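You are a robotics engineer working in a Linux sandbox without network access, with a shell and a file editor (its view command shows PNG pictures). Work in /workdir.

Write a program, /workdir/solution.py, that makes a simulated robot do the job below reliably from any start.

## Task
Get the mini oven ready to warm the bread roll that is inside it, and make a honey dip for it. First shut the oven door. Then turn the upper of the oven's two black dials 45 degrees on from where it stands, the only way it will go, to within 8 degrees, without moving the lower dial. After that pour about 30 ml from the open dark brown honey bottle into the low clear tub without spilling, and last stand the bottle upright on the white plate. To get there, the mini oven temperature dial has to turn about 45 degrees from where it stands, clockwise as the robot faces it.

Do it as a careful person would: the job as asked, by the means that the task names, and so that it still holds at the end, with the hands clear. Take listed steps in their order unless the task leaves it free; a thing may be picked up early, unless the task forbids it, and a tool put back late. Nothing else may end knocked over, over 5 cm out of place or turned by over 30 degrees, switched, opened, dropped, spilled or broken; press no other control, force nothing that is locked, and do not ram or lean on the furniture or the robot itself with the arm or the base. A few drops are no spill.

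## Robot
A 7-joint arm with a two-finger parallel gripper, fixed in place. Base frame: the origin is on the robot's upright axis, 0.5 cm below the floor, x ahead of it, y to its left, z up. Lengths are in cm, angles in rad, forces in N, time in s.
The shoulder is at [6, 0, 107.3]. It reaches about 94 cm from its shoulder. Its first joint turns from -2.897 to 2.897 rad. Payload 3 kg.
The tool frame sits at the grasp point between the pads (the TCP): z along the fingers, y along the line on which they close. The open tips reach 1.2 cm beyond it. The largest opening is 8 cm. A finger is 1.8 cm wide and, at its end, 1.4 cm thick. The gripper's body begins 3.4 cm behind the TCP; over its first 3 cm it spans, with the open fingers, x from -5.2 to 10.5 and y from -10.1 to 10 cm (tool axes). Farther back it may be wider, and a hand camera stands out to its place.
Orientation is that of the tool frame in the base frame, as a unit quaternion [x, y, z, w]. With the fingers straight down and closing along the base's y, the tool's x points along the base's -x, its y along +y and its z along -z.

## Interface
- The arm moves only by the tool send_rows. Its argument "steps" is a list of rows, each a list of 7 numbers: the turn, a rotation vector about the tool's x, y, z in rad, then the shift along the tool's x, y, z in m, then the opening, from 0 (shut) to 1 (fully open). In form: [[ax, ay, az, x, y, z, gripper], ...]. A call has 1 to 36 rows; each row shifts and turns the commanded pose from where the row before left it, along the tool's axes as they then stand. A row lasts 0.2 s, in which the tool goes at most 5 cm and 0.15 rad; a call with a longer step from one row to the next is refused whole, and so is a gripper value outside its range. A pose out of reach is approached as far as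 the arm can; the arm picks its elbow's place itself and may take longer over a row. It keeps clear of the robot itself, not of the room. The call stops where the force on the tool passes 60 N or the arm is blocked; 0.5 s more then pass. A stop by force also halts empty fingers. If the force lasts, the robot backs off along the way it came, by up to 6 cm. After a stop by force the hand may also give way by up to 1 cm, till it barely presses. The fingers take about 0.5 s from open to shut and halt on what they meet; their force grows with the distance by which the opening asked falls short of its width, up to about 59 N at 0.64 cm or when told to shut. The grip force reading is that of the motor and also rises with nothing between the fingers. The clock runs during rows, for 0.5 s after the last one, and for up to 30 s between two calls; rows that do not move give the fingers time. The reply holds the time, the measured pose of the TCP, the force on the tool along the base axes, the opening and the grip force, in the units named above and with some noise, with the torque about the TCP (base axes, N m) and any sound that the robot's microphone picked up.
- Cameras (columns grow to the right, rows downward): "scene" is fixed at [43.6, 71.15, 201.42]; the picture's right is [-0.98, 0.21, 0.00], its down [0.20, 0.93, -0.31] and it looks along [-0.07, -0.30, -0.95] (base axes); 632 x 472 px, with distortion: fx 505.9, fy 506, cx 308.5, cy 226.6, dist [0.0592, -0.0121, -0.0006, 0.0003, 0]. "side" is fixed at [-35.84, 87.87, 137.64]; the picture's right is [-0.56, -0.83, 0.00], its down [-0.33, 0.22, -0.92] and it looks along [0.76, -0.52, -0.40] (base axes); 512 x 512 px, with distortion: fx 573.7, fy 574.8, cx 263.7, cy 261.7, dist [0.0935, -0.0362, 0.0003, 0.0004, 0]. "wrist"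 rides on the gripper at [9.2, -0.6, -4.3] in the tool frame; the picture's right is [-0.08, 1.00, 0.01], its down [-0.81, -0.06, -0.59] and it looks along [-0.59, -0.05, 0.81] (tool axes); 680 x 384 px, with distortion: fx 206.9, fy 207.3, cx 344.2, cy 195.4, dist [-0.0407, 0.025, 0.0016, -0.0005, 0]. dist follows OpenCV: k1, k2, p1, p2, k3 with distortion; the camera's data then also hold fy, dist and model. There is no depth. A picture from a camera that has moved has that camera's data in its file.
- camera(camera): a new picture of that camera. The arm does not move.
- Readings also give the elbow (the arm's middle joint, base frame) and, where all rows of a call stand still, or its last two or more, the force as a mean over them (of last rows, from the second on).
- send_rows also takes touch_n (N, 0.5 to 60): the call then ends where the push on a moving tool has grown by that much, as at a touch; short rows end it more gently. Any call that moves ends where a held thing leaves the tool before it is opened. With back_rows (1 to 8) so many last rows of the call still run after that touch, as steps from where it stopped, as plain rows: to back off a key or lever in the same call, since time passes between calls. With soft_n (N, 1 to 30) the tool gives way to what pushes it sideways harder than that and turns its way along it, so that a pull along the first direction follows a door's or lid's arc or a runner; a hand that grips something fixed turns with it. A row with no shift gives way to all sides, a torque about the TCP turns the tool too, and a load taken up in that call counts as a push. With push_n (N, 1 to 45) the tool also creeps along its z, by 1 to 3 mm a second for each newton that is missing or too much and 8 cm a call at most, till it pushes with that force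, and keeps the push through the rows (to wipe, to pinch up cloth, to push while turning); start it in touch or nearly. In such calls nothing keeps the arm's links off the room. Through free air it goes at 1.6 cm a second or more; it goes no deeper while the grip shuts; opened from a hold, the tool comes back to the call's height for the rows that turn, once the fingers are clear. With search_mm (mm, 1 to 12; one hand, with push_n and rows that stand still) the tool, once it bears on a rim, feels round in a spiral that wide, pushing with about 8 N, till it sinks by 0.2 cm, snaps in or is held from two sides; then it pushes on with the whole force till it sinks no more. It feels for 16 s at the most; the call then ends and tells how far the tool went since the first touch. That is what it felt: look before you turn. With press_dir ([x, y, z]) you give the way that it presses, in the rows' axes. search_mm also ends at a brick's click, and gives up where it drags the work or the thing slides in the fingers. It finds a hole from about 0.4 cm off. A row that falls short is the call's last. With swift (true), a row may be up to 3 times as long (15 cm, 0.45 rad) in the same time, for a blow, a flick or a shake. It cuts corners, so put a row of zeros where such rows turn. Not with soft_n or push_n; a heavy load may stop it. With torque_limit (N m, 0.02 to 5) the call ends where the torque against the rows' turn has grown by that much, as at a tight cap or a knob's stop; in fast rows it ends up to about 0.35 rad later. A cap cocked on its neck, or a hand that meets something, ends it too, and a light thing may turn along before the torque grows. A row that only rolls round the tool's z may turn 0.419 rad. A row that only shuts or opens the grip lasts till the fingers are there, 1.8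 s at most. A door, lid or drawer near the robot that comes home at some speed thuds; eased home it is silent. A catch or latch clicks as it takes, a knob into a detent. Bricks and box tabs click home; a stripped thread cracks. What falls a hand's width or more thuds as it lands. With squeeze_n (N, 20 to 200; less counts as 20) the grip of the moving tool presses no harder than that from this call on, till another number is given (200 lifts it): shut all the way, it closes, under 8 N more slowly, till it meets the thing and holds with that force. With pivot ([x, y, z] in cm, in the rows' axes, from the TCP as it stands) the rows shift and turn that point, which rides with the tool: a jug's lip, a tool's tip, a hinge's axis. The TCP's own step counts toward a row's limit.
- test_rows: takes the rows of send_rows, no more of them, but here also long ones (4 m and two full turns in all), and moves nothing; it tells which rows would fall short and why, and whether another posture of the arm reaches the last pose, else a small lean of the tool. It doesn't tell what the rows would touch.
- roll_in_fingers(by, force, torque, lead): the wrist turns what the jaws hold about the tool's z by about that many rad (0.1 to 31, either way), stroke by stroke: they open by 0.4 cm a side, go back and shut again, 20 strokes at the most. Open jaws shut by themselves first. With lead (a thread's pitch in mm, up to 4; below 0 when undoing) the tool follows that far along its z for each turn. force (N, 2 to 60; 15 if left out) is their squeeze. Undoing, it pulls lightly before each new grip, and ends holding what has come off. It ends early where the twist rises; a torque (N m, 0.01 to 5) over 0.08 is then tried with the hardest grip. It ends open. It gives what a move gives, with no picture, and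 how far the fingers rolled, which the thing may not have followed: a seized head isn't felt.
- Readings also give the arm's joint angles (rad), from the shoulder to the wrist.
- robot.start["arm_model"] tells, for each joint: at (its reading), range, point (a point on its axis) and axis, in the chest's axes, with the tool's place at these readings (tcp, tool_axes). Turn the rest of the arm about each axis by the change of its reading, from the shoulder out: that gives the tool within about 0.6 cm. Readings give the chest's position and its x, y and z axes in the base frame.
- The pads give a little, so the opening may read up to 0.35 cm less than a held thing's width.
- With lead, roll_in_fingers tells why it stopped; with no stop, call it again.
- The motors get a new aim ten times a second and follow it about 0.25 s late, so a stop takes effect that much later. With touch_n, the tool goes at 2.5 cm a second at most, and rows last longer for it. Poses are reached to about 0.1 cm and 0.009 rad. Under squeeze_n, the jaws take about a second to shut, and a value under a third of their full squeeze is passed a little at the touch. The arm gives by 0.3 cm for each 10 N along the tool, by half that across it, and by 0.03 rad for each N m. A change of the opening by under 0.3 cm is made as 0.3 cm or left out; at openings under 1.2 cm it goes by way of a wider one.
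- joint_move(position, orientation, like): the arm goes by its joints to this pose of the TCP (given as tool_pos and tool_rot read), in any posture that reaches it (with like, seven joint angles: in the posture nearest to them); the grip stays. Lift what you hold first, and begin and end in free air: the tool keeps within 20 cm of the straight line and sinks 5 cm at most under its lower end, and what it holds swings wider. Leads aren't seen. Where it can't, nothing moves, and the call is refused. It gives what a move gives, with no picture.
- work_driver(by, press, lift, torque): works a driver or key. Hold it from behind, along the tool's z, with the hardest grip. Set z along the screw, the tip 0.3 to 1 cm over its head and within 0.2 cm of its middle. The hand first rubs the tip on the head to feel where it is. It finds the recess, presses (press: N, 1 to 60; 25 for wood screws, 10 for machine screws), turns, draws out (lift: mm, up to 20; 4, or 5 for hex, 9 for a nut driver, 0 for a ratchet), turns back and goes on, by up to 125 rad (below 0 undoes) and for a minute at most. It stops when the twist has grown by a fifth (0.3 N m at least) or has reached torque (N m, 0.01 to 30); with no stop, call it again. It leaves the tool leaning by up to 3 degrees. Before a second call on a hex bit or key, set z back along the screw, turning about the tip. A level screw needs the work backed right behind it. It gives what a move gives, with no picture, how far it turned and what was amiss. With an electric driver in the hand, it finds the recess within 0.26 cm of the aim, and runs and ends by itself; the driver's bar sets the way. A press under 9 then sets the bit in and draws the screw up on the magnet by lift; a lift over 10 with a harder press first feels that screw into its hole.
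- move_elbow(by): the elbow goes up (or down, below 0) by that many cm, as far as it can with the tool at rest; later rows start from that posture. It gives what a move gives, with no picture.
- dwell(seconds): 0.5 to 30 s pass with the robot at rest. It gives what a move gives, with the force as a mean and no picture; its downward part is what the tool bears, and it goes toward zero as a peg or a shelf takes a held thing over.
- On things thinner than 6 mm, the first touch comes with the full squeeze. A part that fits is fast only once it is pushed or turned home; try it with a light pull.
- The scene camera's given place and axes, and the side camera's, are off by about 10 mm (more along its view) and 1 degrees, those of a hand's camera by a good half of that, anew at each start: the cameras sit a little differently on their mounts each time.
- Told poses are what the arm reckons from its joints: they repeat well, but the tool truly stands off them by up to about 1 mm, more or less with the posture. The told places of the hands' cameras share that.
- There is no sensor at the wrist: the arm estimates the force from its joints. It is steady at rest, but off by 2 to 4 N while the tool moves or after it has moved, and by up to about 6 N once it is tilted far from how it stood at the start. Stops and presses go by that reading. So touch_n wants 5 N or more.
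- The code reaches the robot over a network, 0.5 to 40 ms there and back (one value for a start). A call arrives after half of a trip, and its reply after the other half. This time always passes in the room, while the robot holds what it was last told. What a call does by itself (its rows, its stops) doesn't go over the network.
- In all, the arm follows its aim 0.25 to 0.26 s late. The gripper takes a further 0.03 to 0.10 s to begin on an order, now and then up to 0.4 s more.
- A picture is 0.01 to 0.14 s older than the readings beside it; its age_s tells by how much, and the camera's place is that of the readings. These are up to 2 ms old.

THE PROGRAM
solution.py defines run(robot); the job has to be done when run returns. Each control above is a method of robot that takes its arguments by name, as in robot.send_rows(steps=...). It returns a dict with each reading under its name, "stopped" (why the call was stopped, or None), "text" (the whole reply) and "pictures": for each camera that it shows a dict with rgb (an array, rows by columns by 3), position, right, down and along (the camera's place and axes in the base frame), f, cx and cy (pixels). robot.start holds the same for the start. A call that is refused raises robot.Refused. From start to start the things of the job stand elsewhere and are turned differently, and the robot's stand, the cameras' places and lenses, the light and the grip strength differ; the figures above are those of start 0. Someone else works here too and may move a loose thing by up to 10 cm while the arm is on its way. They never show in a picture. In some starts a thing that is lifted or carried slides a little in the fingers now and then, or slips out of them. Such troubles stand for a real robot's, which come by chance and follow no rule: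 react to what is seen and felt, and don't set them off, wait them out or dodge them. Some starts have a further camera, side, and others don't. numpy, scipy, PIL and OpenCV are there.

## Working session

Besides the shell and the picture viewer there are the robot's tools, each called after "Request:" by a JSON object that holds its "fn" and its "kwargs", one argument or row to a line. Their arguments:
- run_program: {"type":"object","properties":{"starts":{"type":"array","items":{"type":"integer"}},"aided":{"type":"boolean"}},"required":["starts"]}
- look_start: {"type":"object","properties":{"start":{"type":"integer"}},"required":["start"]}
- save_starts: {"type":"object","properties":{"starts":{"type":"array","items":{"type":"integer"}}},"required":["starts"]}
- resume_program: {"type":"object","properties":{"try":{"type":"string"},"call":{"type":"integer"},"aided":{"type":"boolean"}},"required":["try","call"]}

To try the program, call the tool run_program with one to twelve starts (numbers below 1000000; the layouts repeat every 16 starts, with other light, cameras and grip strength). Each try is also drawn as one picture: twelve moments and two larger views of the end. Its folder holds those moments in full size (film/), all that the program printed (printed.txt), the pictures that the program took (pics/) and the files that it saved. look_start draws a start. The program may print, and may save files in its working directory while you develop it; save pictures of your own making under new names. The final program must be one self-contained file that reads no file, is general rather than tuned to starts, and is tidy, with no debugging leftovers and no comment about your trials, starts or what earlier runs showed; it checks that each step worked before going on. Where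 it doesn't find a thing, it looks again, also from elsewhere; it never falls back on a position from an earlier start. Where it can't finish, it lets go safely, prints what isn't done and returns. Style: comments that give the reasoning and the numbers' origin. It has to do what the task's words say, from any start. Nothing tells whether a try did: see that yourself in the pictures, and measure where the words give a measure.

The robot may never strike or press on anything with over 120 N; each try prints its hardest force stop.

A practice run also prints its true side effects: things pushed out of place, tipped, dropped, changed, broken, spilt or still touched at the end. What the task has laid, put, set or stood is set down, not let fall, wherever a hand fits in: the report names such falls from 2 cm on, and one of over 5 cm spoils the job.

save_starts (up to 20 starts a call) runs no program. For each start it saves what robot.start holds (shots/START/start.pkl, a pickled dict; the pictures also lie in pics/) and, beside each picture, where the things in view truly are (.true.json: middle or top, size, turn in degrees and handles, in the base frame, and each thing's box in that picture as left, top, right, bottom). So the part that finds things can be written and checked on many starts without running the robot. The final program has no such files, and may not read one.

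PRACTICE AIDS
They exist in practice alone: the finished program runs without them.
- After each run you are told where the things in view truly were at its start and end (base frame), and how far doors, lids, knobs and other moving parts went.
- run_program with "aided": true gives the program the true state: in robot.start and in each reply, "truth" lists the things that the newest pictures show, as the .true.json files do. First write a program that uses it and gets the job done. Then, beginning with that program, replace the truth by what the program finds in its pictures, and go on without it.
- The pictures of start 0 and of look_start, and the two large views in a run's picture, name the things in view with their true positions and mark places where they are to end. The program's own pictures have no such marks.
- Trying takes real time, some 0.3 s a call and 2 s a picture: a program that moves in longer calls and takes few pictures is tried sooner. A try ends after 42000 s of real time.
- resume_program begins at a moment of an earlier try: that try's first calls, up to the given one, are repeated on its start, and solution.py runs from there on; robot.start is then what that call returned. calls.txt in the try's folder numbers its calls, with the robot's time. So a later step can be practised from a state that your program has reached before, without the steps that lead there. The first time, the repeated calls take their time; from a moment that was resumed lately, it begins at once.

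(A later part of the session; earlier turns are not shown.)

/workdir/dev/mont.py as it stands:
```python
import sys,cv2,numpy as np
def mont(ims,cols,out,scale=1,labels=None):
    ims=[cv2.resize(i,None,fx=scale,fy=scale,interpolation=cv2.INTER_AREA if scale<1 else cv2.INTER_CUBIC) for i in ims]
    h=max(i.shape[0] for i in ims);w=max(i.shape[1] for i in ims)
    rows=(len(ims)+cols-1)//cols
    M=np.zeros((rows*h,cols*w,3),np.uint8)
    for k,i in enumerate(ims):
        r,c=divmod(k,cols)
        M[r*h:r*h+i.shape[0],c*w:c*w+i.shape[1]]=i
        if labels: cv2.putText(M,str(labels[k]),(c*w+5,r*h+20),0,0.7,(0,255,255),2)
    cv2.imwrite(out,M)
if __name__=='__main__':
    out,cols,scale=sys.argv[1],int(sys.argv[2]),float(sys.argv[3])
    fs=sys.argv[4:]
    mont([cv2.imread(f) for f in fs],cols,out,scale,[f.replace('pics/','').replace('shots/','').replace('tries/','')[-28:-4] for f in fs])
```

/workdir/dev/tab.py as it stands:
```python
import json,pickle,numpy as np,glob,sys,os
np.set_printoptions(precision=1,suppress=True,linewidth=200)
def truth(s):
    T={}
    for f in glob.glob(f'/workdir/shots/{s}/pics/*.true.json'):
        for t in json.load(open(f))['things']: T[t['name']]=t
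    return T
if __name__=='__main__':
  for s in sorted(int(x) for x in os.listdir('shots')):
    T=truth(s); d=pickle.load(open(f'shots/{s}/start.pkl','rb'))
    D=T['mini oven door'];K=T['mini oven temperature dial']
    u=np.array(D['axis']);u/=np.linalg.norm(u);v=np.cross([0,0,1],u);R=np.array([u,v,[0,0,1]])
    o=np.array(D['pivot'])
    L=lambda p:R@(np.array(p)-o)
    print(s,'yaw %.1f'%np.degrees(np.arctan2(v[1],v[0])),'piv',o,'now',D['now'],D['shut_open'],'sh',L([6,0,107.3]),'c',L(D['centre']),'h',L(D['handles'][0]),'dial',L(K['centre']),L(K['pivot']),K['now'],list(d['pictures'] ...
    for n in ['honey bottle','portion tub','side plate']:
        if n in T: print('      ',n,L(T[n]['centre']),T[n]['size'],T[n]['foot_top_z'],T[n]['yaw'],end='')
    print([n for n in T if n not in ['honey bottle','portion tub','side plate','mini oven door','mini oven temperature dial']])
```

View /workdir/viz/sd_a.png

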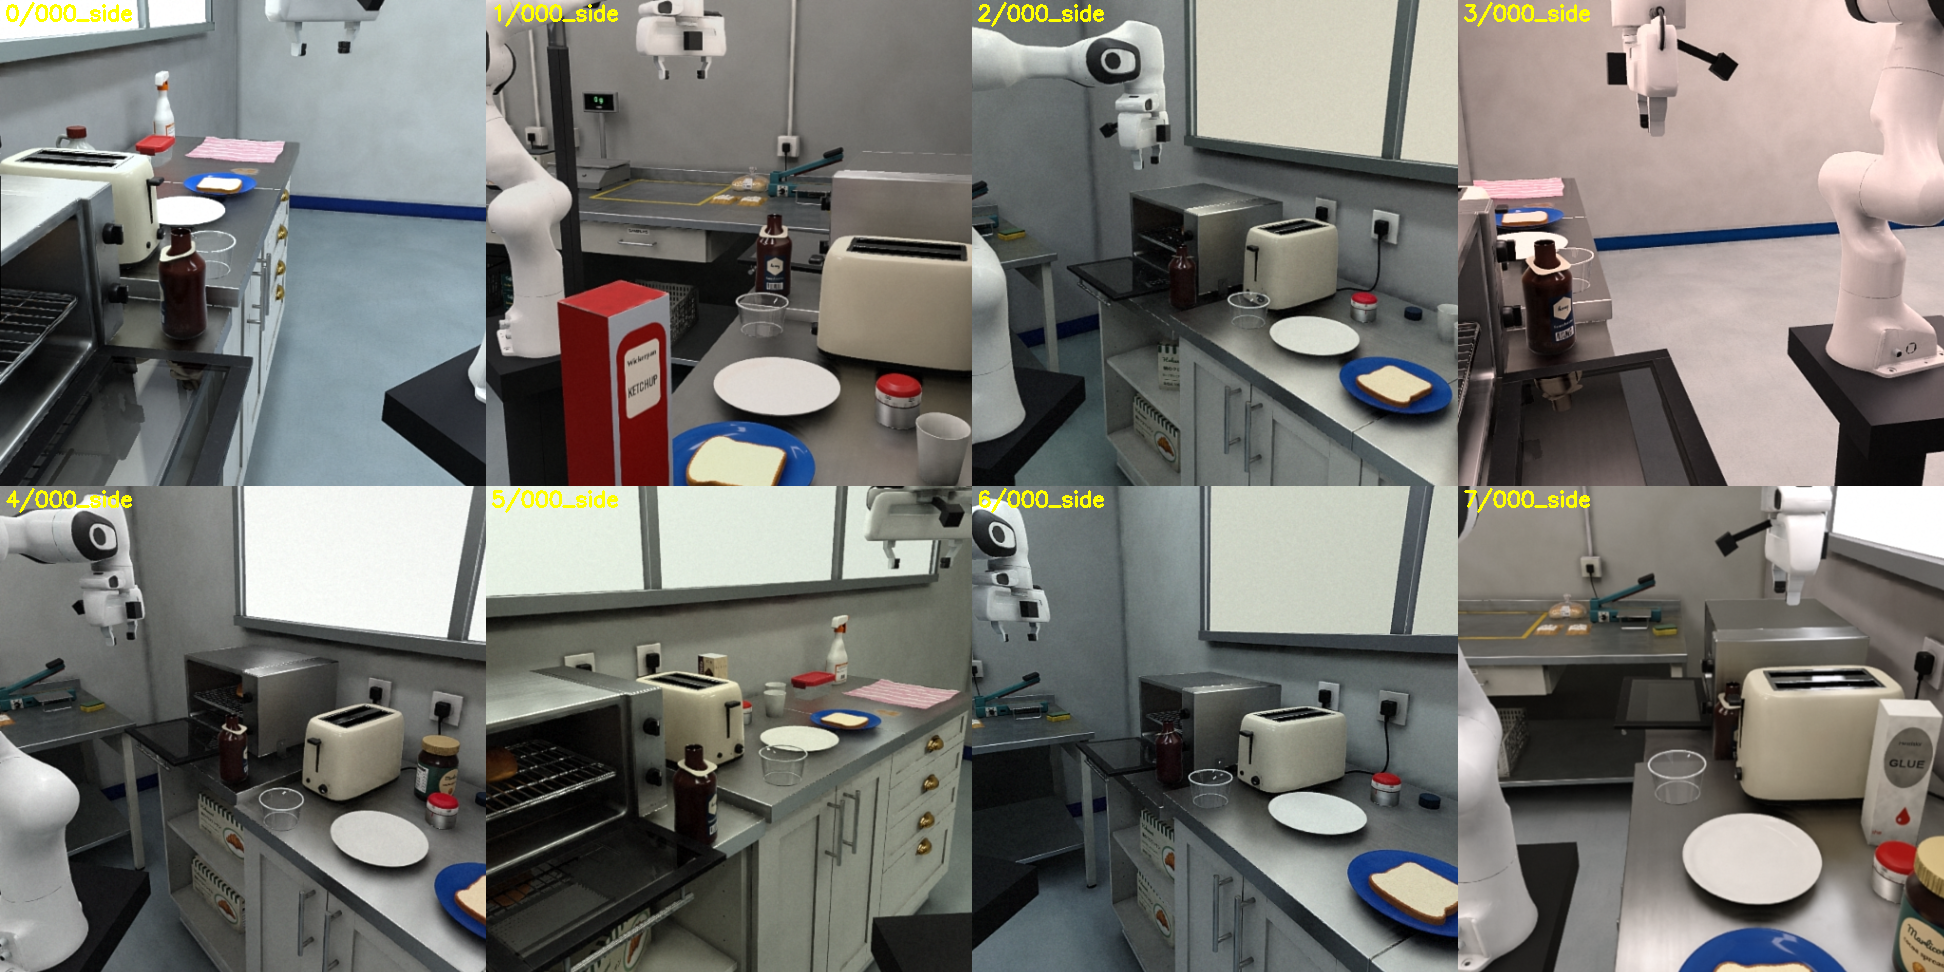

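View /workdir/viz/wr_a.png

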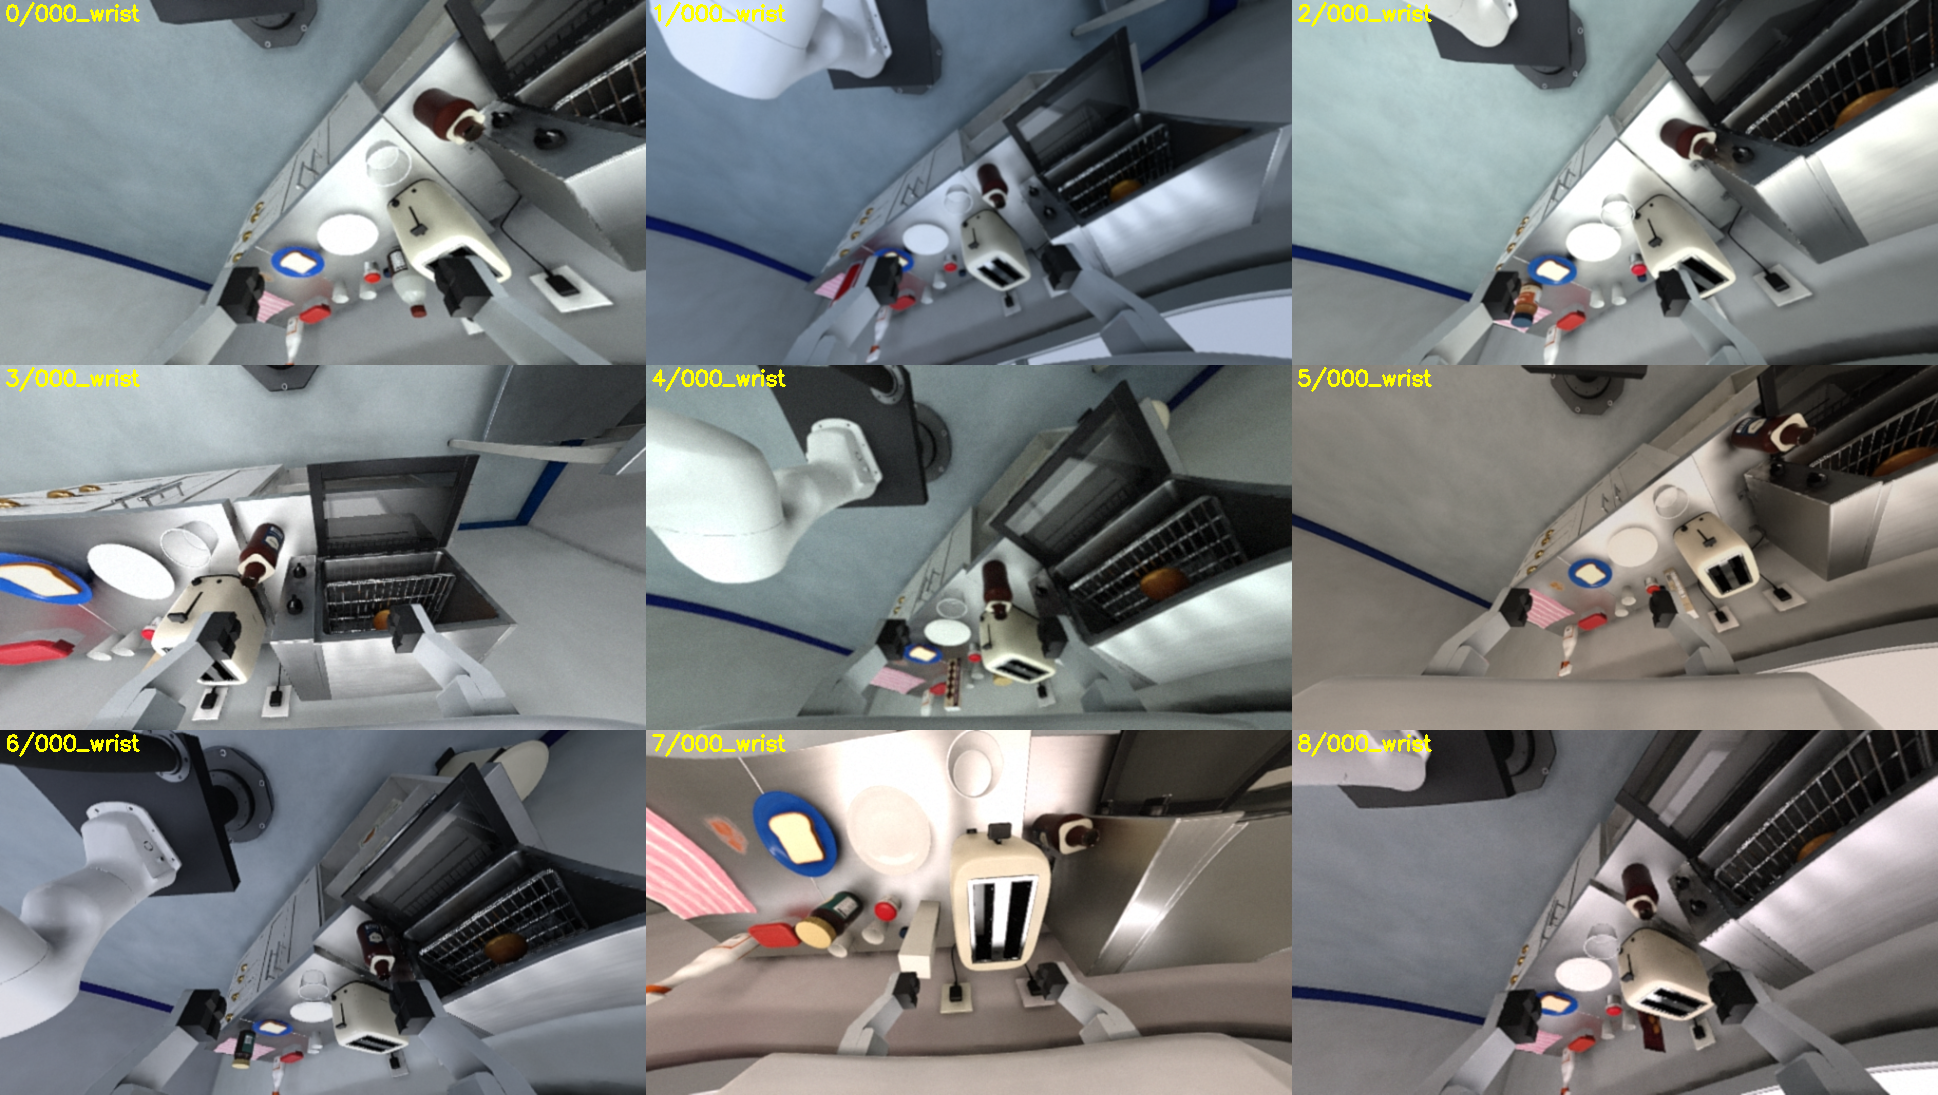

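```bash
cd /workdir && ls . dev viz && cat > dev/crop.py <<'E'
import sys,json,cv2,numpy as np
sys.path.insert(0,'/workdir/dev')
from mont import mont
name,cam,out,half,scale=sys.argv[1],sys.argv[2],sys.argv[3],int(sys.argv[4]),float(sys.argv[5])
ims=[];lab=[]
for s in sys.argv[6:]:
    T={t['name']:t for t in json.load(open(f'shots/{s}/pics/000_{cam}.true.json'))['things']}
    if name not in T: continue
    b=T[name]['box'];im=cv2.imread(f'shots/{s}/pics/000_{cam}.png')
    ims.append(cv2.getRectSubPix(im,(2*half,2*half),((b[0]+b[2])//2+.5,(b[1]+b[3])//2+.5)));lab.append(s)
mont(ims,3,out,scale,lab)
E
python3 dev/crop.py "honey bottle" side viz/a.png 75 4 0 1 3 5 8 14
python3 - <<'E'
import pickle,numpy as np
from scipy.spatial.transform import Rotation as Ro
np.set_printoptions(precision=2,suppress=True,linewidth=200)
for s in range(20):
    d=pickle.load(open(f'/workdir/shots/{s}/start.pkl','rb'))
    R=Ro.from_quat(d['tool_rot']).as_matrix();w=d['pictures']['wrist'];c=d['pictures']['scene']
    print(s,R.T@(w['position']-d['tool_pos']),R.T@w['along'],w['f'],w['rgb'].shape[:2],'| scene',c['position'],c['f'])
E
```

```text
.:
dev
pics
shots
start0
viz

dev:
mont.py
tab.py

viz:
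sc_a.png
sc_b.png
sc_c.png
sd_a.png
sd_b.png
wr_a.png
0 [ 9.29 -0.59 -4.32] [-0.59 -0.05  0.81] 206.9 (384, 680) | scene [ 43.6   71.15 201.42] 505.9
1 [ 9.27 -0.5  -4.35] [-0.51  0.03  0.86] 177.9 (384, 680) | scene [ 45.92  35.83 209.9 ] 497.9
2 [ 9.    0.46 -4.65] [-0.49  0.04  0.87] 177.9 (384, 680) | scene [ 65.8   41.64 200.62] 350.8
3 [ 9.05  0.49 -4.49] [-0.56  0.01  0.83] 188.6 (384, 680) | scene [ 56.91   1.23 202.95] 575.6
4 [ 9.08  0.44 -4.74] [-0.54 -0.02  0.84] 184.9 (384, 680) | scene [ 22.44  42.64 206.61] 421.0
5 [ 9.05  0.63 -4.32] [-0.57  0.04  0.82] 165.2 (384, 680) | scene [ 29.09  62.31 197.21] 471.9
6 [ 8.9  -0.05 -4.46] [-0.61 -0.02  0.79] 204.4 (384, 680) | scene [ 36.85  58.2  199.31] 550.9
7 [ 8.85 -0.47 -4.59] [-0.54 -0.03  0.84] 160.8 (384, 680) | scene [ 13.25  22.86 202.07] 445.5
8 [ 8.93 -0.11 -4.71] [-0.63  0.    0.78] 220.0 (384, 680) | scene [ 34.16  46.04 200.4 ] 520.4
9 [ 8.8  -0.07 -4.61] [-0.57 -0.02  0.82] 192.7 (384, 680) | scene [ 64.99  39.54 200.17] 387.9
10 [ 8.56  0.11 -4.59] [-0.62  0.05  0.79] 216.0 (384, 680) | scene [ 69.28  32.04 198.35] 396.8
11 [ 9.19 -0.27 -4.3 ] [-0.54  0.02  0.84] 171.4 (384, 680) | scene [ 41.32  23.89 202.18] 515.6
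12 [ 9.41 -0.07 -4.62] [-0.55  0.04  0.83] 213.9 (384, 680) | scene [ 42.66  33.35 203.15] 411.6
13 [ 9.   -0.36 -4.06] [-0.52 -0.06  0.85] 248.3 (384, 680) | scene [ 71.03  26.81 203.72] 353.1
14 [ 8.71 -0.51 -4.17] [-0.56 -0.02  0.83] 173.9 (384, 680) | scene [ 44.06  53.59 196.88] 531.7
15 [ 9.04 -0.52 -4.4 ] [-0.62 -0.06  0.78] 215.2 (384, 680) | scene [ 14.39  -0.58 198.72] 356.7
16 [ 8.93  0.21 -4.54] [-0.61 -0.02  0.8 ] 208.8 (384, 680) | scene [ 54.28  41.63 206.8 ] 385.5
17 [ 8.78 -0.07 -4.18] [-0.56  0.03  0.83] 160.4 (384, 680) | scene [ 68.31  29.08 207.38] 368.6
18 [ 8.57 -0.06 -4.11] [-0.58 -0.01  0.81] 162.9 (384, 680) | scene [ 41.82  63.15 200.5 ] 497.2
19 [ 8.47 -0.38 -4.17] [-0.57  0.01  0.82] 221.0 (384, 680) | scene [ 56.21 -21.35 201.9 ] 390.5
```

View /workdir/viz/a.png

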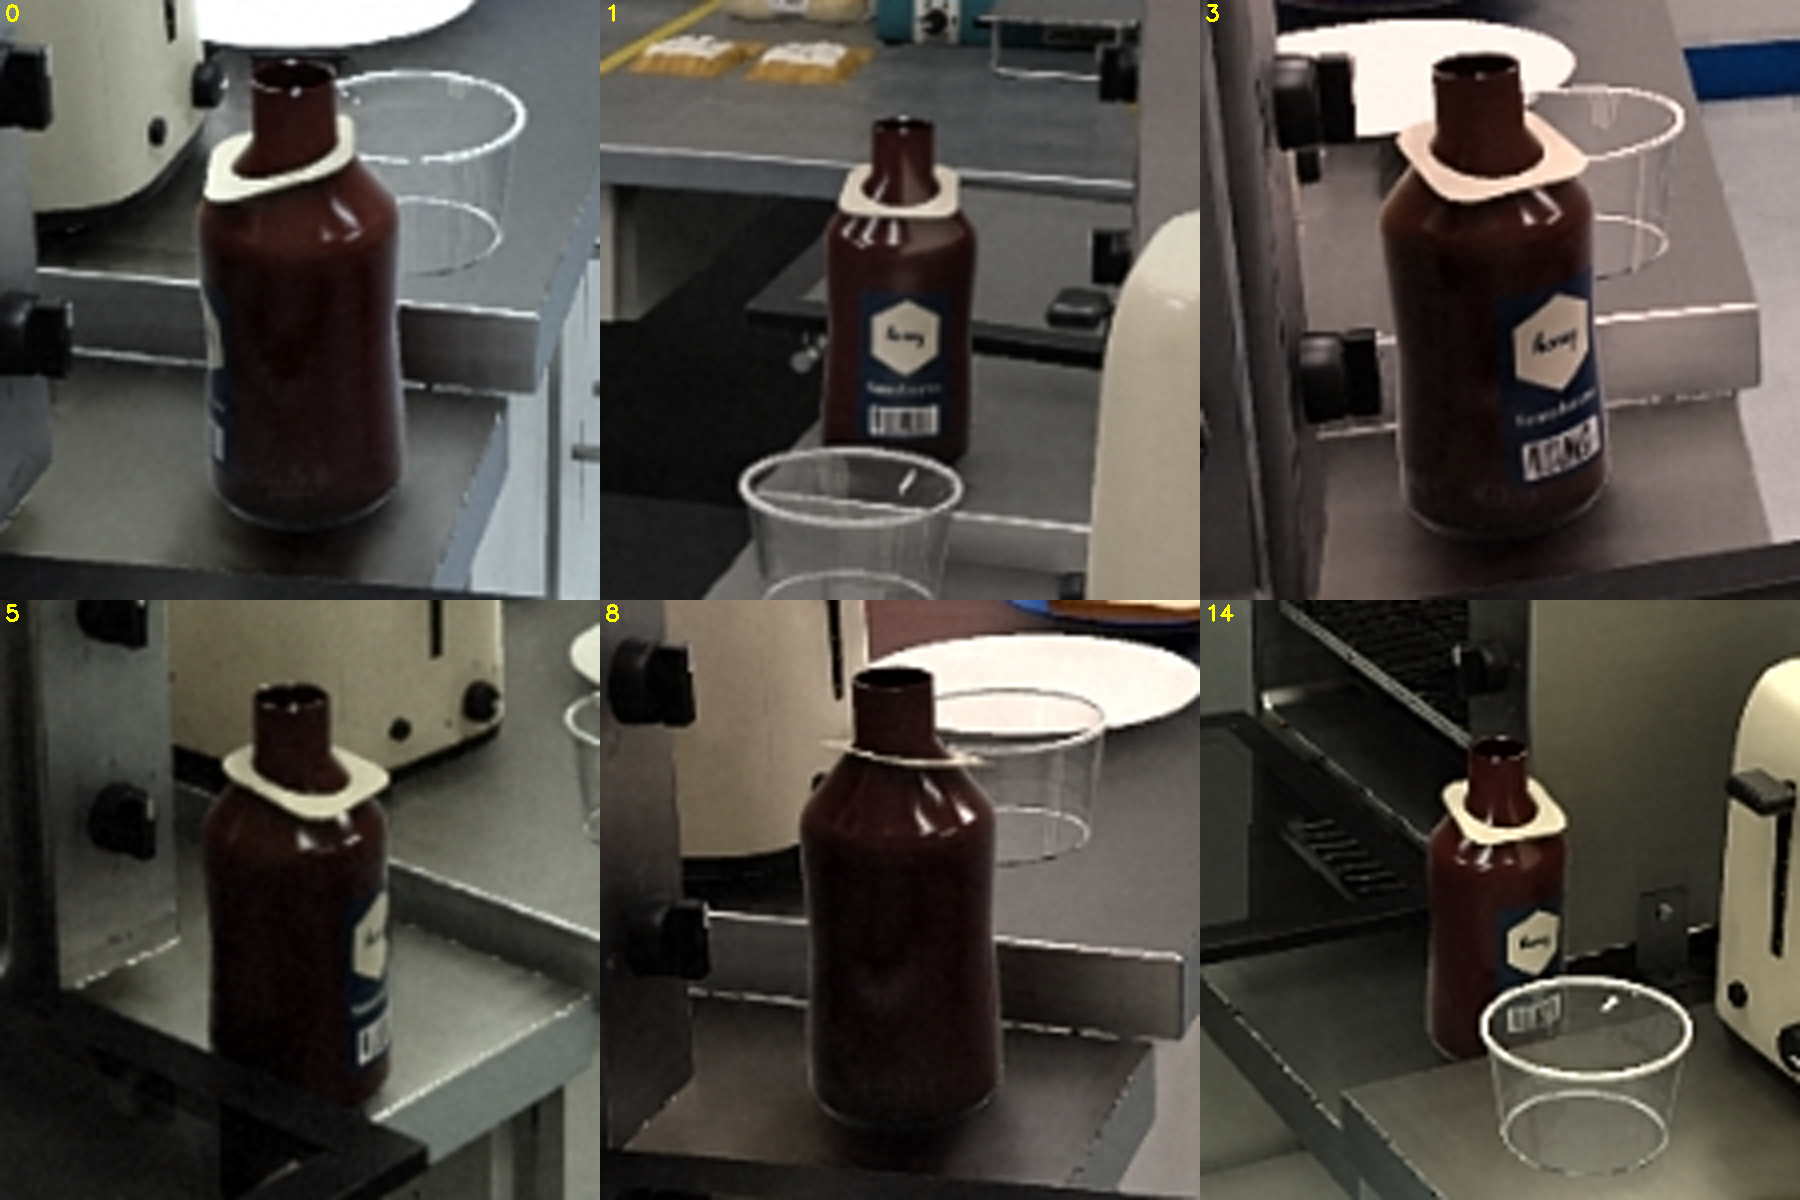

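```bash
cd /workdir
cat > dev/base.py <<'E'
import pickle
import numpy as np
import cv2
from scipy.spatial.transform import Rotation

UP = np.array([0.0, 0.0, 1.0])
np.set_printoptions(precision=2, suppress=True, linewidth=200)


def unit(v):
    v = np.asarray(v, float)
    return v / np.linalg.norm(v, axis=-1, keepdims=True)


def rot(vec):
    return cv2.Rodrigues(np.asarray(vec, float))[0]


def rotvec(R):
    return Rotation.from_matrix(R).as_rotvec()


def pose(R, p):
    T = np.eye(4)
    T[:3, :3], T[:3, 3] = R, p
    return T


def inv(T):
    return pose(T[:3, :3].T, -T[:3, :3].T @ T[:3, 3])


def apply(T, pts):
    return np.asarray(pts, float) @ T[:3, :3].T + T[:3, 3]


def shifted(T, d):
    return pose(T[:3, :3], T[:3, 3] + d)


def turned(T, vec, about):
    R = rot(vec)
    return pose(R @ T[:3, :3], about + R @ (T[:3, 3] - about))


def aim(z, x):
    z = unit(z)
    x = unit(np.asarray(x, float) - np.dot(x, z) * z)
    return np.column_stack([x, np.cross(z, x), z])


def tool_pose(reply):
    return pose(Rotation.from_quat(reply["tool_rot"]).as_matrix(), reply["tool_pos"])


class Kin:
    def __init__(self, start):
        m = start["arm_model"]
        chest = pose(np.array(start["chest axes"]).T, start["chest position"])
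        self.zero = np.array(m["at"])
        self.low, self.high = np.array(m["range"]).T
        self.points = apply(chest, m["point"])
        self.axes = unit(np.array(m["axis"]) @ chest[:3, :3].T)
        A = np.array(m["tool_axes"])
        self.tool = pose(chest[:3, :3] @ aim(A[2], A[0]), apply(chest, m["tcp"]))

    def fk(self, q):
        """batch: q (n,7) -> R (n,3,3), p (n,3), points (n,7,3), axes (n,7,3)"""
        q = np.atleast_2d(q)
        n = len(q)
        R, t = np.tile(np.eye(3), (n, 1, 1)), np.zeros((n, 3))
        P, A = np.empty((n, 7, 3)), np.empty((n, 7, 3))
        for j in range(7):
            P[:, j], A[:, j] = R @ self.points[j] + t, R @ self.axes[j]
            K = np.cross(np.eye(3), self.axes[j])
            a = (q[:, j] - self.zero[j])[:, None, None]
            R = R @ (np.eye(3) + np.sin(a) * K + (1 - np.cos(a)) * (K @ K))
            t = P[:, j] - R @ self.points[j]
        return R @ self.tool[:3, :3], R @ self.tool[:3, 3] + t, P, A

    def ik(self, q, T, steps=30, centre=0.0):
        q = np.array(np.atleast_2d(q), float)
        mid, half = (self.low + self.high) / 2, (self.high - self.low) / 2
        for k in range(steps + 1):
            R, p, P, A = self.fk(q)
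            e = np.hstack([(T[..., :3, 3] - p) / 30, Rotation.from_matrix(T[..., :3, :3] @ R.transpose(0, 2, 1)).as_rotvec()])
            if k == steps:
                break
            Jt = np.concatenate([np.cross(A, p[:, None] - P) / 30, A], 2)
            J = Jt.transpose(0, 2, 1)
            pull = -centre * ((q - mid) / half) ** 5 * (k < steps - 2)
            rest = e - (J @ pull[..., None])[..., 0]
            dq = pull + (Jt @ np.linalg.solve(J @ Jt + 1e-3 * np.eye(6), rest[..., None]))[..., 0]
            dq *= np.minimum(1, 0.5 / (np.abs(dq).max(1, keepdims=True) + 1e-9))
            q = np.clip(q + dq, self.low, self.high)
        return q, np.linalg.norm(e, axis=1)

    def margin(self, q):
        return np.minimum(q - self.low, self.high - q).min(-1)


class Arm:
    def __init__(self, robot):
        self.robot = robot
        self.last = robot.start
        self.kin = Kin(robot.start) if "arm_model" in robot.start else None
        self.grip = 1.0 if robot.start["width"] > 7.9 else 0.0

    @property
    def T(self):
        return tool_pose(self.last)

    @property
    def q(self):
        return np.array(self.last["joint angles"])

    def rows(self, poses, step=3.0, turn=0.1, start=None):
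        rows, at = [], self.T if start is None else start
        for goal in poses:
            w, d = rotvec(at[:3, :3].T @ goal[:3, :3]), goal[:3, 3] - at[:3, 3]
            n = int(max(1, np.ceil(np.linalg.norm(d) / step), np.ceil(np.linalg.norm(w) / turn)))
            for k in range(n):
                R = at[:3, :3] @ rot(w * k / n)
                rows.append([*map(float, w / n), *map(float, R.T @ d / n / 100), self.grip])
            at = goal
        return rows

    def move(self, poses, step=3.0, turn=0.1, **kw):
        if isinstance(poses, np.ndarray) and poses.ndim == 2:
            poses = [poses]
        rows = self.rows(poses, step, turn)
        for k in range(0, len(rows), 36):
            self.last = self.robot.send_rows(steps=rows[k:k + 36], **kw)
            if self.last["stopped"]:
                print("STOP", self.last["stopped"])
                return False
        return True

    def jaws(self, width, n=1, **kw):
        self.grip = width / 8
        self.last = self.robot.send_rows(steps=[[0] * 6 + [self.grip]] * n, **kw)

    def jmove(self, T, like=None):
        kw = {} if like is None else {"like": [float(x) for x in like]}
        self.last = self.robot.joint_move(position=T[:3, 3].tolist(), orientation=Rotation.from_matrix(T[:3, :3]).as_quat().tolist(), **kw)

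    def best(self, path, n=200):
        rng = np.random.default_rng(0)
        k = self.kin
        q = rng.uniform(k.low, k.high, (n, 7)); q[0] = self.q
        q, e = k.ik(q, path[0], 60, 0.1)
        q0 = q.copy(); m = k.margin(q); ok = e < 0.01; low = k.fk(q)[2][:, 3, 2]
        for T in path[1:]:
            q, e = k.ik(q, T, 10, 0.02); ok &= e < 0.01; m = np.minimum(m, k.margin(q)); low = np.minimum(low, k.fk(q)[2][:, 3, 2])
        sc = np.where(ok, np.minimum(m, .4) - 0.03 * np.linalg.norm(q0 - self.q, axis=1) + 0.01 * np.minimum(low - 125, 0), -9)
        o = np.argsort(-sc)
        print("best", ok.sum(), q0[o[0]], m[o[0]], low[o[0]])
        return q0[o[0]]


def truth(reply):
    return {t["name"]: t for t in reply["truth"]}


def oven_frame(D):
    u = unit(D["axis"])
    return pose(np.column_stack([u, np.cross(UP, u), UP]), D["pivot"])


def ypr(yaw, pitch, roll=0.0):
    """tool pointing along +v turned left by yaw, down by pitch; roll clockwise from camera-up (degrees)"""
    y, p, r = np.radians([yaw, pitch, roll])
    return rot(UP * y) @ rot([-p, 0, 0]) @ rot([0, r, 0]) @ aim([0, 1, 0], UP)
E
cat > dev/e1.py <<'E'
def run(robot):
    import os, sys
    print(os.getcwd(), os.listdir('.'), os.path.exists('/workdir/dev'), [a for a in dir(robot) if a[0]!='_'])
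    arm = Arm(robot)
    print(type(robot.start["truth"]), str(robot.start["truth"])[:1500])
    tr = truth(robot.start)
    O = oven_frame(tr["mini oven door"])
    for p, o in [((25,-25,35),(20,50,0)), ((10,-25,25),(10,10,0)), ((19,-14,22),(0,0,0)), ((10,-10,20),(-30,0,0)),((22,-28,10),(45,10,0)),((12,-36,-8),(30,-10,0)),((12,-36,20),(30,10,0)),((36,-25,10),(10,0,0))]:
        T = O @ pose(ypr(*o), p)
        print(robot.test_rows(steps=arm.rows([T],100,7))["text"][:400])
        try:
            if p==(25,-25,35):
                arm.jmove(T, arm.best([T, O@pose(ypr(0,0,0),(19,-14,22)), O@pose(ypr(30,-10,0),(12,-36,-8))]))
            else:
                arm.move(T)
        except robot.Refused as e:
            print('refused', e)
        print(p, 'err', arm.T[:3,3]-T[:3,3], rotvec(arm.T[:3,:3].T@T[:3,:3])*57.3, 'fk', arm.kin.fk(arm.q)[1]-arm.T[:3,3], arm.q, arm.last['force'], list(arm.last.get('pictures',{})))
        r = robot.camera(camera="wrist")
        robot.camera(camera="side")
    print(arm.last['text']); print(r['text'], list(r))
    for i in range(5):
        r=robot.dwell(seconds=1+3*(i>2)); print(r['force'], r['moment'])
    print(r['text'])
E
cat dev/base.py dev/e1.py > solution.py
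```

```text
(no output)
```

Request:
{"fn": "run_program", "kwargs": {
  "starts": [0],
  "aided": true
}}

```text
start 0: the program ran to its end; ended at 35 s after 37 calls; force stops 0; side effects: none; picture: runs/002_start0/film.png
truly, at the start (base frame, cm): mini oven door middle [15.4, 68.9, 88.3], turned to 88.0 degrees (shut 0.0, open 88.0); mini oven temperature dial middle [39.1, 60.8, 105.3], turned to 0.0 degrees (shut 0.0, open 270.0); honey bottle middle [38.0, 50.1, 94.7], turned 160.0 degrees; portion tub middle [48.5, 38.9, 92.7], turned -37.0 degrees; side plate middle [76.9, 29.2, 90.7], turned 52.0 degrees
truly, at the end (base frame, cm): mini oven door middle [15.4, 68.9, 88.3], turned to 88.0 degrees (shut 0.0, open 88.0); mini oven temperature dial middle [39.1, 60.8, 105.3], turned to 0.0 degrees (shut 0.0, open 270.0); honey bottle middle [38.0, 50.1, 94.7], turned 160.0 degrees; portion tub middle [48.5, 38.9, 92.7], turned -37.0 degrees; side plate middle [76.9, 29.2, 90.7], turned 52.0 degrees; mini oven timer dial middle [39.1, 60.8, 95.2], turned to -0.0 degrees (shut 0.0, open 270.0); toaster cancel button middle [57.6, 47.1, 93.6], slid to -0.0 (shut 0.0, open 0.2)
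truly, parts that move: mini oven door turns from 0 (shut) to 88 (open) degrees: 88 at the start, 88 to 88 on the way, 88 at the end; mini oven temperature dial turns from 0 (shut) to 270 (open) degrees: 0 at the start, 0 to 0 on the way, 0 at the end; mini oven timer dial turns from 0 (shut) to 270 (open) degrees: -0 at the start, -0 to -0 on the way, -0 at the end; toaster cancel button slides from 0 (shut) to 2 (open) mm: -0 at the start, -0 to -0 on the way, -0 at the end; toaster browning dial turns from 0 (shut) to 250 (open) degrees: 100 at the start, 100 to 100 on the way, 100 at the end; toaster lever slides from 0 (shut) to 78 (open) mm: -0 at the start, -0 to -0 on the way, -0 at the end
rr [ 0.02  0.   -0.07] [0.29 0.02 0.16] fk [[ 0.01 -0.03 -0.03]] [ 1.62  0.28 -0.11  2.08 -1.78  1.32 -0.76] [0.8, 0.7, 2.8] []
would fall short: row 1 (row 1: joint 5 at its end (1 is at the shoulder); short by 9.7 cm and 0.541 rad; another posture of the arm reaches the last pose)
(22, -28, 10) err [1.63 8.61 4.09] [30.55 -3.03 -2.58] fk [[-0.07  0.   -0.05]] [ 1.47 -0.15 -0.21  2.69 -2.86  0.88 -0.23] [-0.5, 2.2, 0.1] []
would fall short: row 1 (row 1: the arm would meet the robot's body; short by 14.7 cm and 0.209 rad; no clear posture reaches the last pose from here; it does with the tool turned by [-0.175, 0.087, -0.175] rad about the base axes)
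(12, -36, -8) err [ 7.72  3.91 11.57] [8.32 8.45 0.99] fk [[-0.03  0.07  0.01]] [-0.54 -0.39  2.12  2.84 -2.71  1.38  0.26] [-1.1, 2.9, 2.9] []
every row is in reach
(12, -36, 20) err [-0.19 -0.01  0.  ] [-0.07  0.07  0.43] fk [[0.02 0.03 0.01]] [ 1.25 -0.69  0.29  2.89 -2.86  0.46 -0.05] [-2.3, 1.2, -0.2] []
would fall short: row 1 (row 1: joint 4, 5 at its end (1 is at the shoulder); short by 22.2 cm and 0.297 rad; another posture of the arm reaches the last pose)
(36, -25, 10) err [-19.27   7.04   7.78] [-15.06   7.89   1.74] fk [[-0.03 -0.03 -0.06]] [ 2.03 -0.94 -0.92  3.03 -2.86  0.77 -0.9 ] [-0.3, 1.9, -0.3] []
time: 20.9
tool_pos: [15.71, 38.86, 105.68]
tool_rot: [0.614, 0.439, 0.538, -0.375]
force: [-0.3, 1.9, -0.3]
moment: [-0.07, 0.06, -0.03]
width: 7.99
grip_force: 0.0
joint angles: [2.026, -0.939, -0.922, 3.032, -2.861, 0.768, -0.902]
elbow: [21.79, -17.4, 129.99]
out of reach, approached as far as the arm can: row 3 (row 3: joint 4, 5 at its end (1 is at the shoulder); short by 2.1 cm and 0.017 rad)
joints allow a turn about the tool's z of: [2.967, -2.967]
chest position: [0.01, 0.0, 107.29]
chest axes: [[1.0, 0.0001, 0.0], [-0.0001, 1.0, 0.0], [0.0, 0.0, 1.0]]
taken ['stopped', 'text', 'taken', 'truth', 'pictures']
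[-0.3, 1.8, -0.5] [-0.06, 0.06, -0.01]
[-0.4, 1.8, -0.4] [-0.06, 0.06, -0.03]
[-0.3, 1.8, -0.3] [-0.06, 0.06, -0.01]
[-0.5, 1.8, -0.4] [-0.06, 0.06, -0.02]
[-0.3, 1.8, -0.3] [-0.08, 0.06, -0.02]
time: 34.5
tool_pos: [15.73, 38.85, 105.68]
tool_rot: [0.615, 0.438, 0.538, -0.375]
force: [-0.3, 1.8, -0.3]
mean force: [-0.38, 1.81, -0.39]
moment: [-0.08, 0.06, -0.02]
width: 7.99
grip_force: 0.0
joint angles: [2.025, -0.937, -0.92, 3.03, -2.861, 0.768, -0.901]
elbow: [21.79, -17.4, 129.99]
chest position: [-0.0, 0.0, 107.29]
chest axes: [[1.0, 0.0, 0.0], [0.0, 1.0, 0.0], [0.0, 0.0, 1.0]]
```

```bash
cd /workdir && ls runs/002_start0 runs/002_start0/pics && head -c 3500 runs/002_start0/printed.txt; cat runs/002_start0/calls.txt | head -20; python3 dev/mont.py viz/a.png 2 1.4 $(ls runs/002_start0/pics/*wrist.png | sed -n 2,7p)
```

```text
runs/002_start0:
calls.txt
film
film.png
pics
printed.txt
solution.py

runs/002_start0/pics:
000_scene.json
000_scene.png
000_side.json
000_side.png
000_wrist.json
000_wrist.png
004_wrist.json
004_wrist.png
005_side.json
005_side.png
008_wrist.json
008_wrist.png
009_side.json
009_side.png
012_wrist.json
012_wrist.png
013_side.json
013_side.png
017_wrist.json
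017_wrist.png
018_side.json
018_side.png
021_wrist.json
021_wrist.png
022_side.json
022_side.png
026_wrist.json
026_wrist.png
027_side.json
027_side.png
030_wrist.json
030_wrist.png
031_side.json
031_side.png
034_wrist.json
034_wrist.png
035_side.json
035_side.png
/workdir/runs/002_start0 ['.link', 'solution.py', 'printed.txt', 'pics'] True ['Refused', 'start']
<class 'list'> [{'name': 'mini oven door', 'centre': [15.4, 68.9, 88.3], 'handles': [[8.2, 62.1, 84.1]], 'moves': 'turns', 'axis': [0.71, -0.7, 0.0], 'pivot': [26.9, 74.9, 87.9], 'now': 88.0, 'shut_open': [0.0, 88.0]}, {'name': 'mini oven temperature dial', 'centre': [39.1, 60.8, 105.3], 'handles': [[39.3, 61.0, 105.3]], 'moves': 'turns', 'axis': [0.7, 0.71, 0.0], 'pivot': [39.9, 61.6, 105.3], 'now': 0.0, 'shut_open': [0.0, 270.0]}, {'name': 'honey bottle', 'centre': [38.0, 50.1, 94.7], 'size': [8.0, 7.8, 18.1], 'yaw': 160.0, 'tilt': 0, 'foot_top_z': [85.6, 103.7]}, {'name': 'portion tub', 'centre': [48.5, 38.9, 92.7], 'size': [10.3, 10.0, 6.2], 'yaw': -37.0, 'tilt': 0, 'foot_top_z': [89.6, 95.8]}, {'name': 'side plate', 'centre': [76.9, 29.2, 90.7], 'size': [20.5, 20.2, 2.1], 'yaw': 52.0, 'tilt': 0, 'foot_top_z': [89.6, 91.7]}]
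would fall short: row 1 (row 1: the arm would meet the robot's body; short by 2.1 cm and 0.262 rad; another posture of the arm reaches the last pose)
best 9 [ 1.83 -0.88 -0.62  2.53 -0.78  0.77 -2.65] 0.25872167836035365 120.20650489837064
(25, -25, 35) err [-0.02  0.02  0.01] [ 0.11  0.02 -0.05] fk [[ 0.01 -0.01 -0.01]] [ 1.8  -0.87 -0.6   2.53 -0.75  0.75 -2.67] [-1.3, 1.3, -0.4] []
every row is in reach
(10, -25, 25) err [ 0.03 -0.07  0.09] [-0.1  -0.06 -0.08] fk [[0.02 0.03 0.  ]] [ 1.57 -0.39 -0.12  2.61 -2.28  0.67 -0.7 ] [-0.8, 2.5, -0.5] []
every row is in reach
(19, -14, 22) err [ 0.01  0.01 -0.07] [-0.21  0.01 -0.18] fk [[ 0.01 -0.02 -0.  ]] [ 1.44 -0.14 -0.21  2.51 -2.58  0.9  -0.4 ] [0.1, 2.1, 1.0] []
every row is in reach
(10, -10, 20) err [ 0.02  0.   -0.07] [0.29 0.02 0.16] fk [[ 0.01 -0.03 -0.03]] [ 1.62  0.28 -0.11  2.08 -1.78  1.32 -0.76] [0.8, 0.7, 2.8] []
would fall short: row 1 (row 1: joint 5 at its end (1 is at the shoulder); short by 9.7 cm and 0.541 rad; another posture of the arm reaches the last pose)
(22, -28, 10) err [1.63 8.61 4.09] [30.55 -3.03 -2.58] fk [[-0.07  0.   -0.05]] [ 1.47 -0.15 -0.21  2.69 -2.86  0.88 -0.23] [-0.5, 2.2, 0.1] []
would fall short: row 1 (row 1: the arm would meet the robot's body; short by 14.7 cm and 0.209 rad; no clear posture reaches the last pose from here; it does with the tool turned by [-0.175, 0.087, -0.175] rad about the base axes)
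(12, -36, -8) err [ 7.72  3.91 11.57] [8.32 8.45 0.99] fk [[-0.03  0.07  0.01]] [-0.54 -0.39  2.12  2.84 -2.71  1.38  0.26] [-1.1, 2.9, 2.9] []
every row is in reach
(12, -36, 20) err [-0.19 -0.01  0.  ] [-0.07  0.07  0.43] fk [[0.02 0.03 0.01]] [ 1.25 -0.69  0.29  2.89 -2.86  0.46 -0.05] [-2.3, 1.2, -0.2] []
would fall short: row 1 (row 1: joint 4, 5 at its end (1 is at the shoulder); short by 22.2 cm and 0.297 rad; another posture of the arm reaches the last pose)
(36, -25, 10) err [-19.27   7.04   7.78] [-15.06   7.89   1.74] fk [[-0.03 -0.03 -0.06]] [ 2.03 -0.94 -0.92  3.03 -2.86  0.77 -0.9 ] [-0.3, 1.9, -0.3] []
time: 20.9
tool_pos: [15.71, 38.86, 105.68]
tool_rot: [0.614, 0.439, 0.538, -0.375]
force: [-0.3, 1.9, -0.3]
moment: [-0.07, 0.06, -0.03]
width: 7.99
grip_force: 0.0
joint angles: [2.026, -0.939, -0.922, 3.032, -2.861, 0.768, -0.902]
elbow: [21.79, -17.4, 129.99]
out of reach, approached as far as the arm can: row 3 (row 3: joint 4, 5 at its end (1 is at the shoulder); short by 2.1 cm and 0.017 rad)
joints allow a turn about the tool's z of: [2.967, -2.967]
chest position: [0.01, 0.0, 107.29]
chest axes: [[1.01 0.1 s test_rows
2 5.4 s joint_move
3 5.4 s camera
4 5.5 s camera
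5 5.5 s test_rows
6 7.6 s send_rows
7 7.6 s camera
8 7.7 s camera
9 7.7 s test_rows
10 9.2 s send_rows
11 9.2 s camera
12 9.2 s camera
13 9.2 s test_rows
14 11.1 s send_rows
15 11.1 s camera
16 11.1 s camera
17 11.2 s test_rows
18 13.5 s send_rows
19 13.5 s camera
20 13.5 s camera
```

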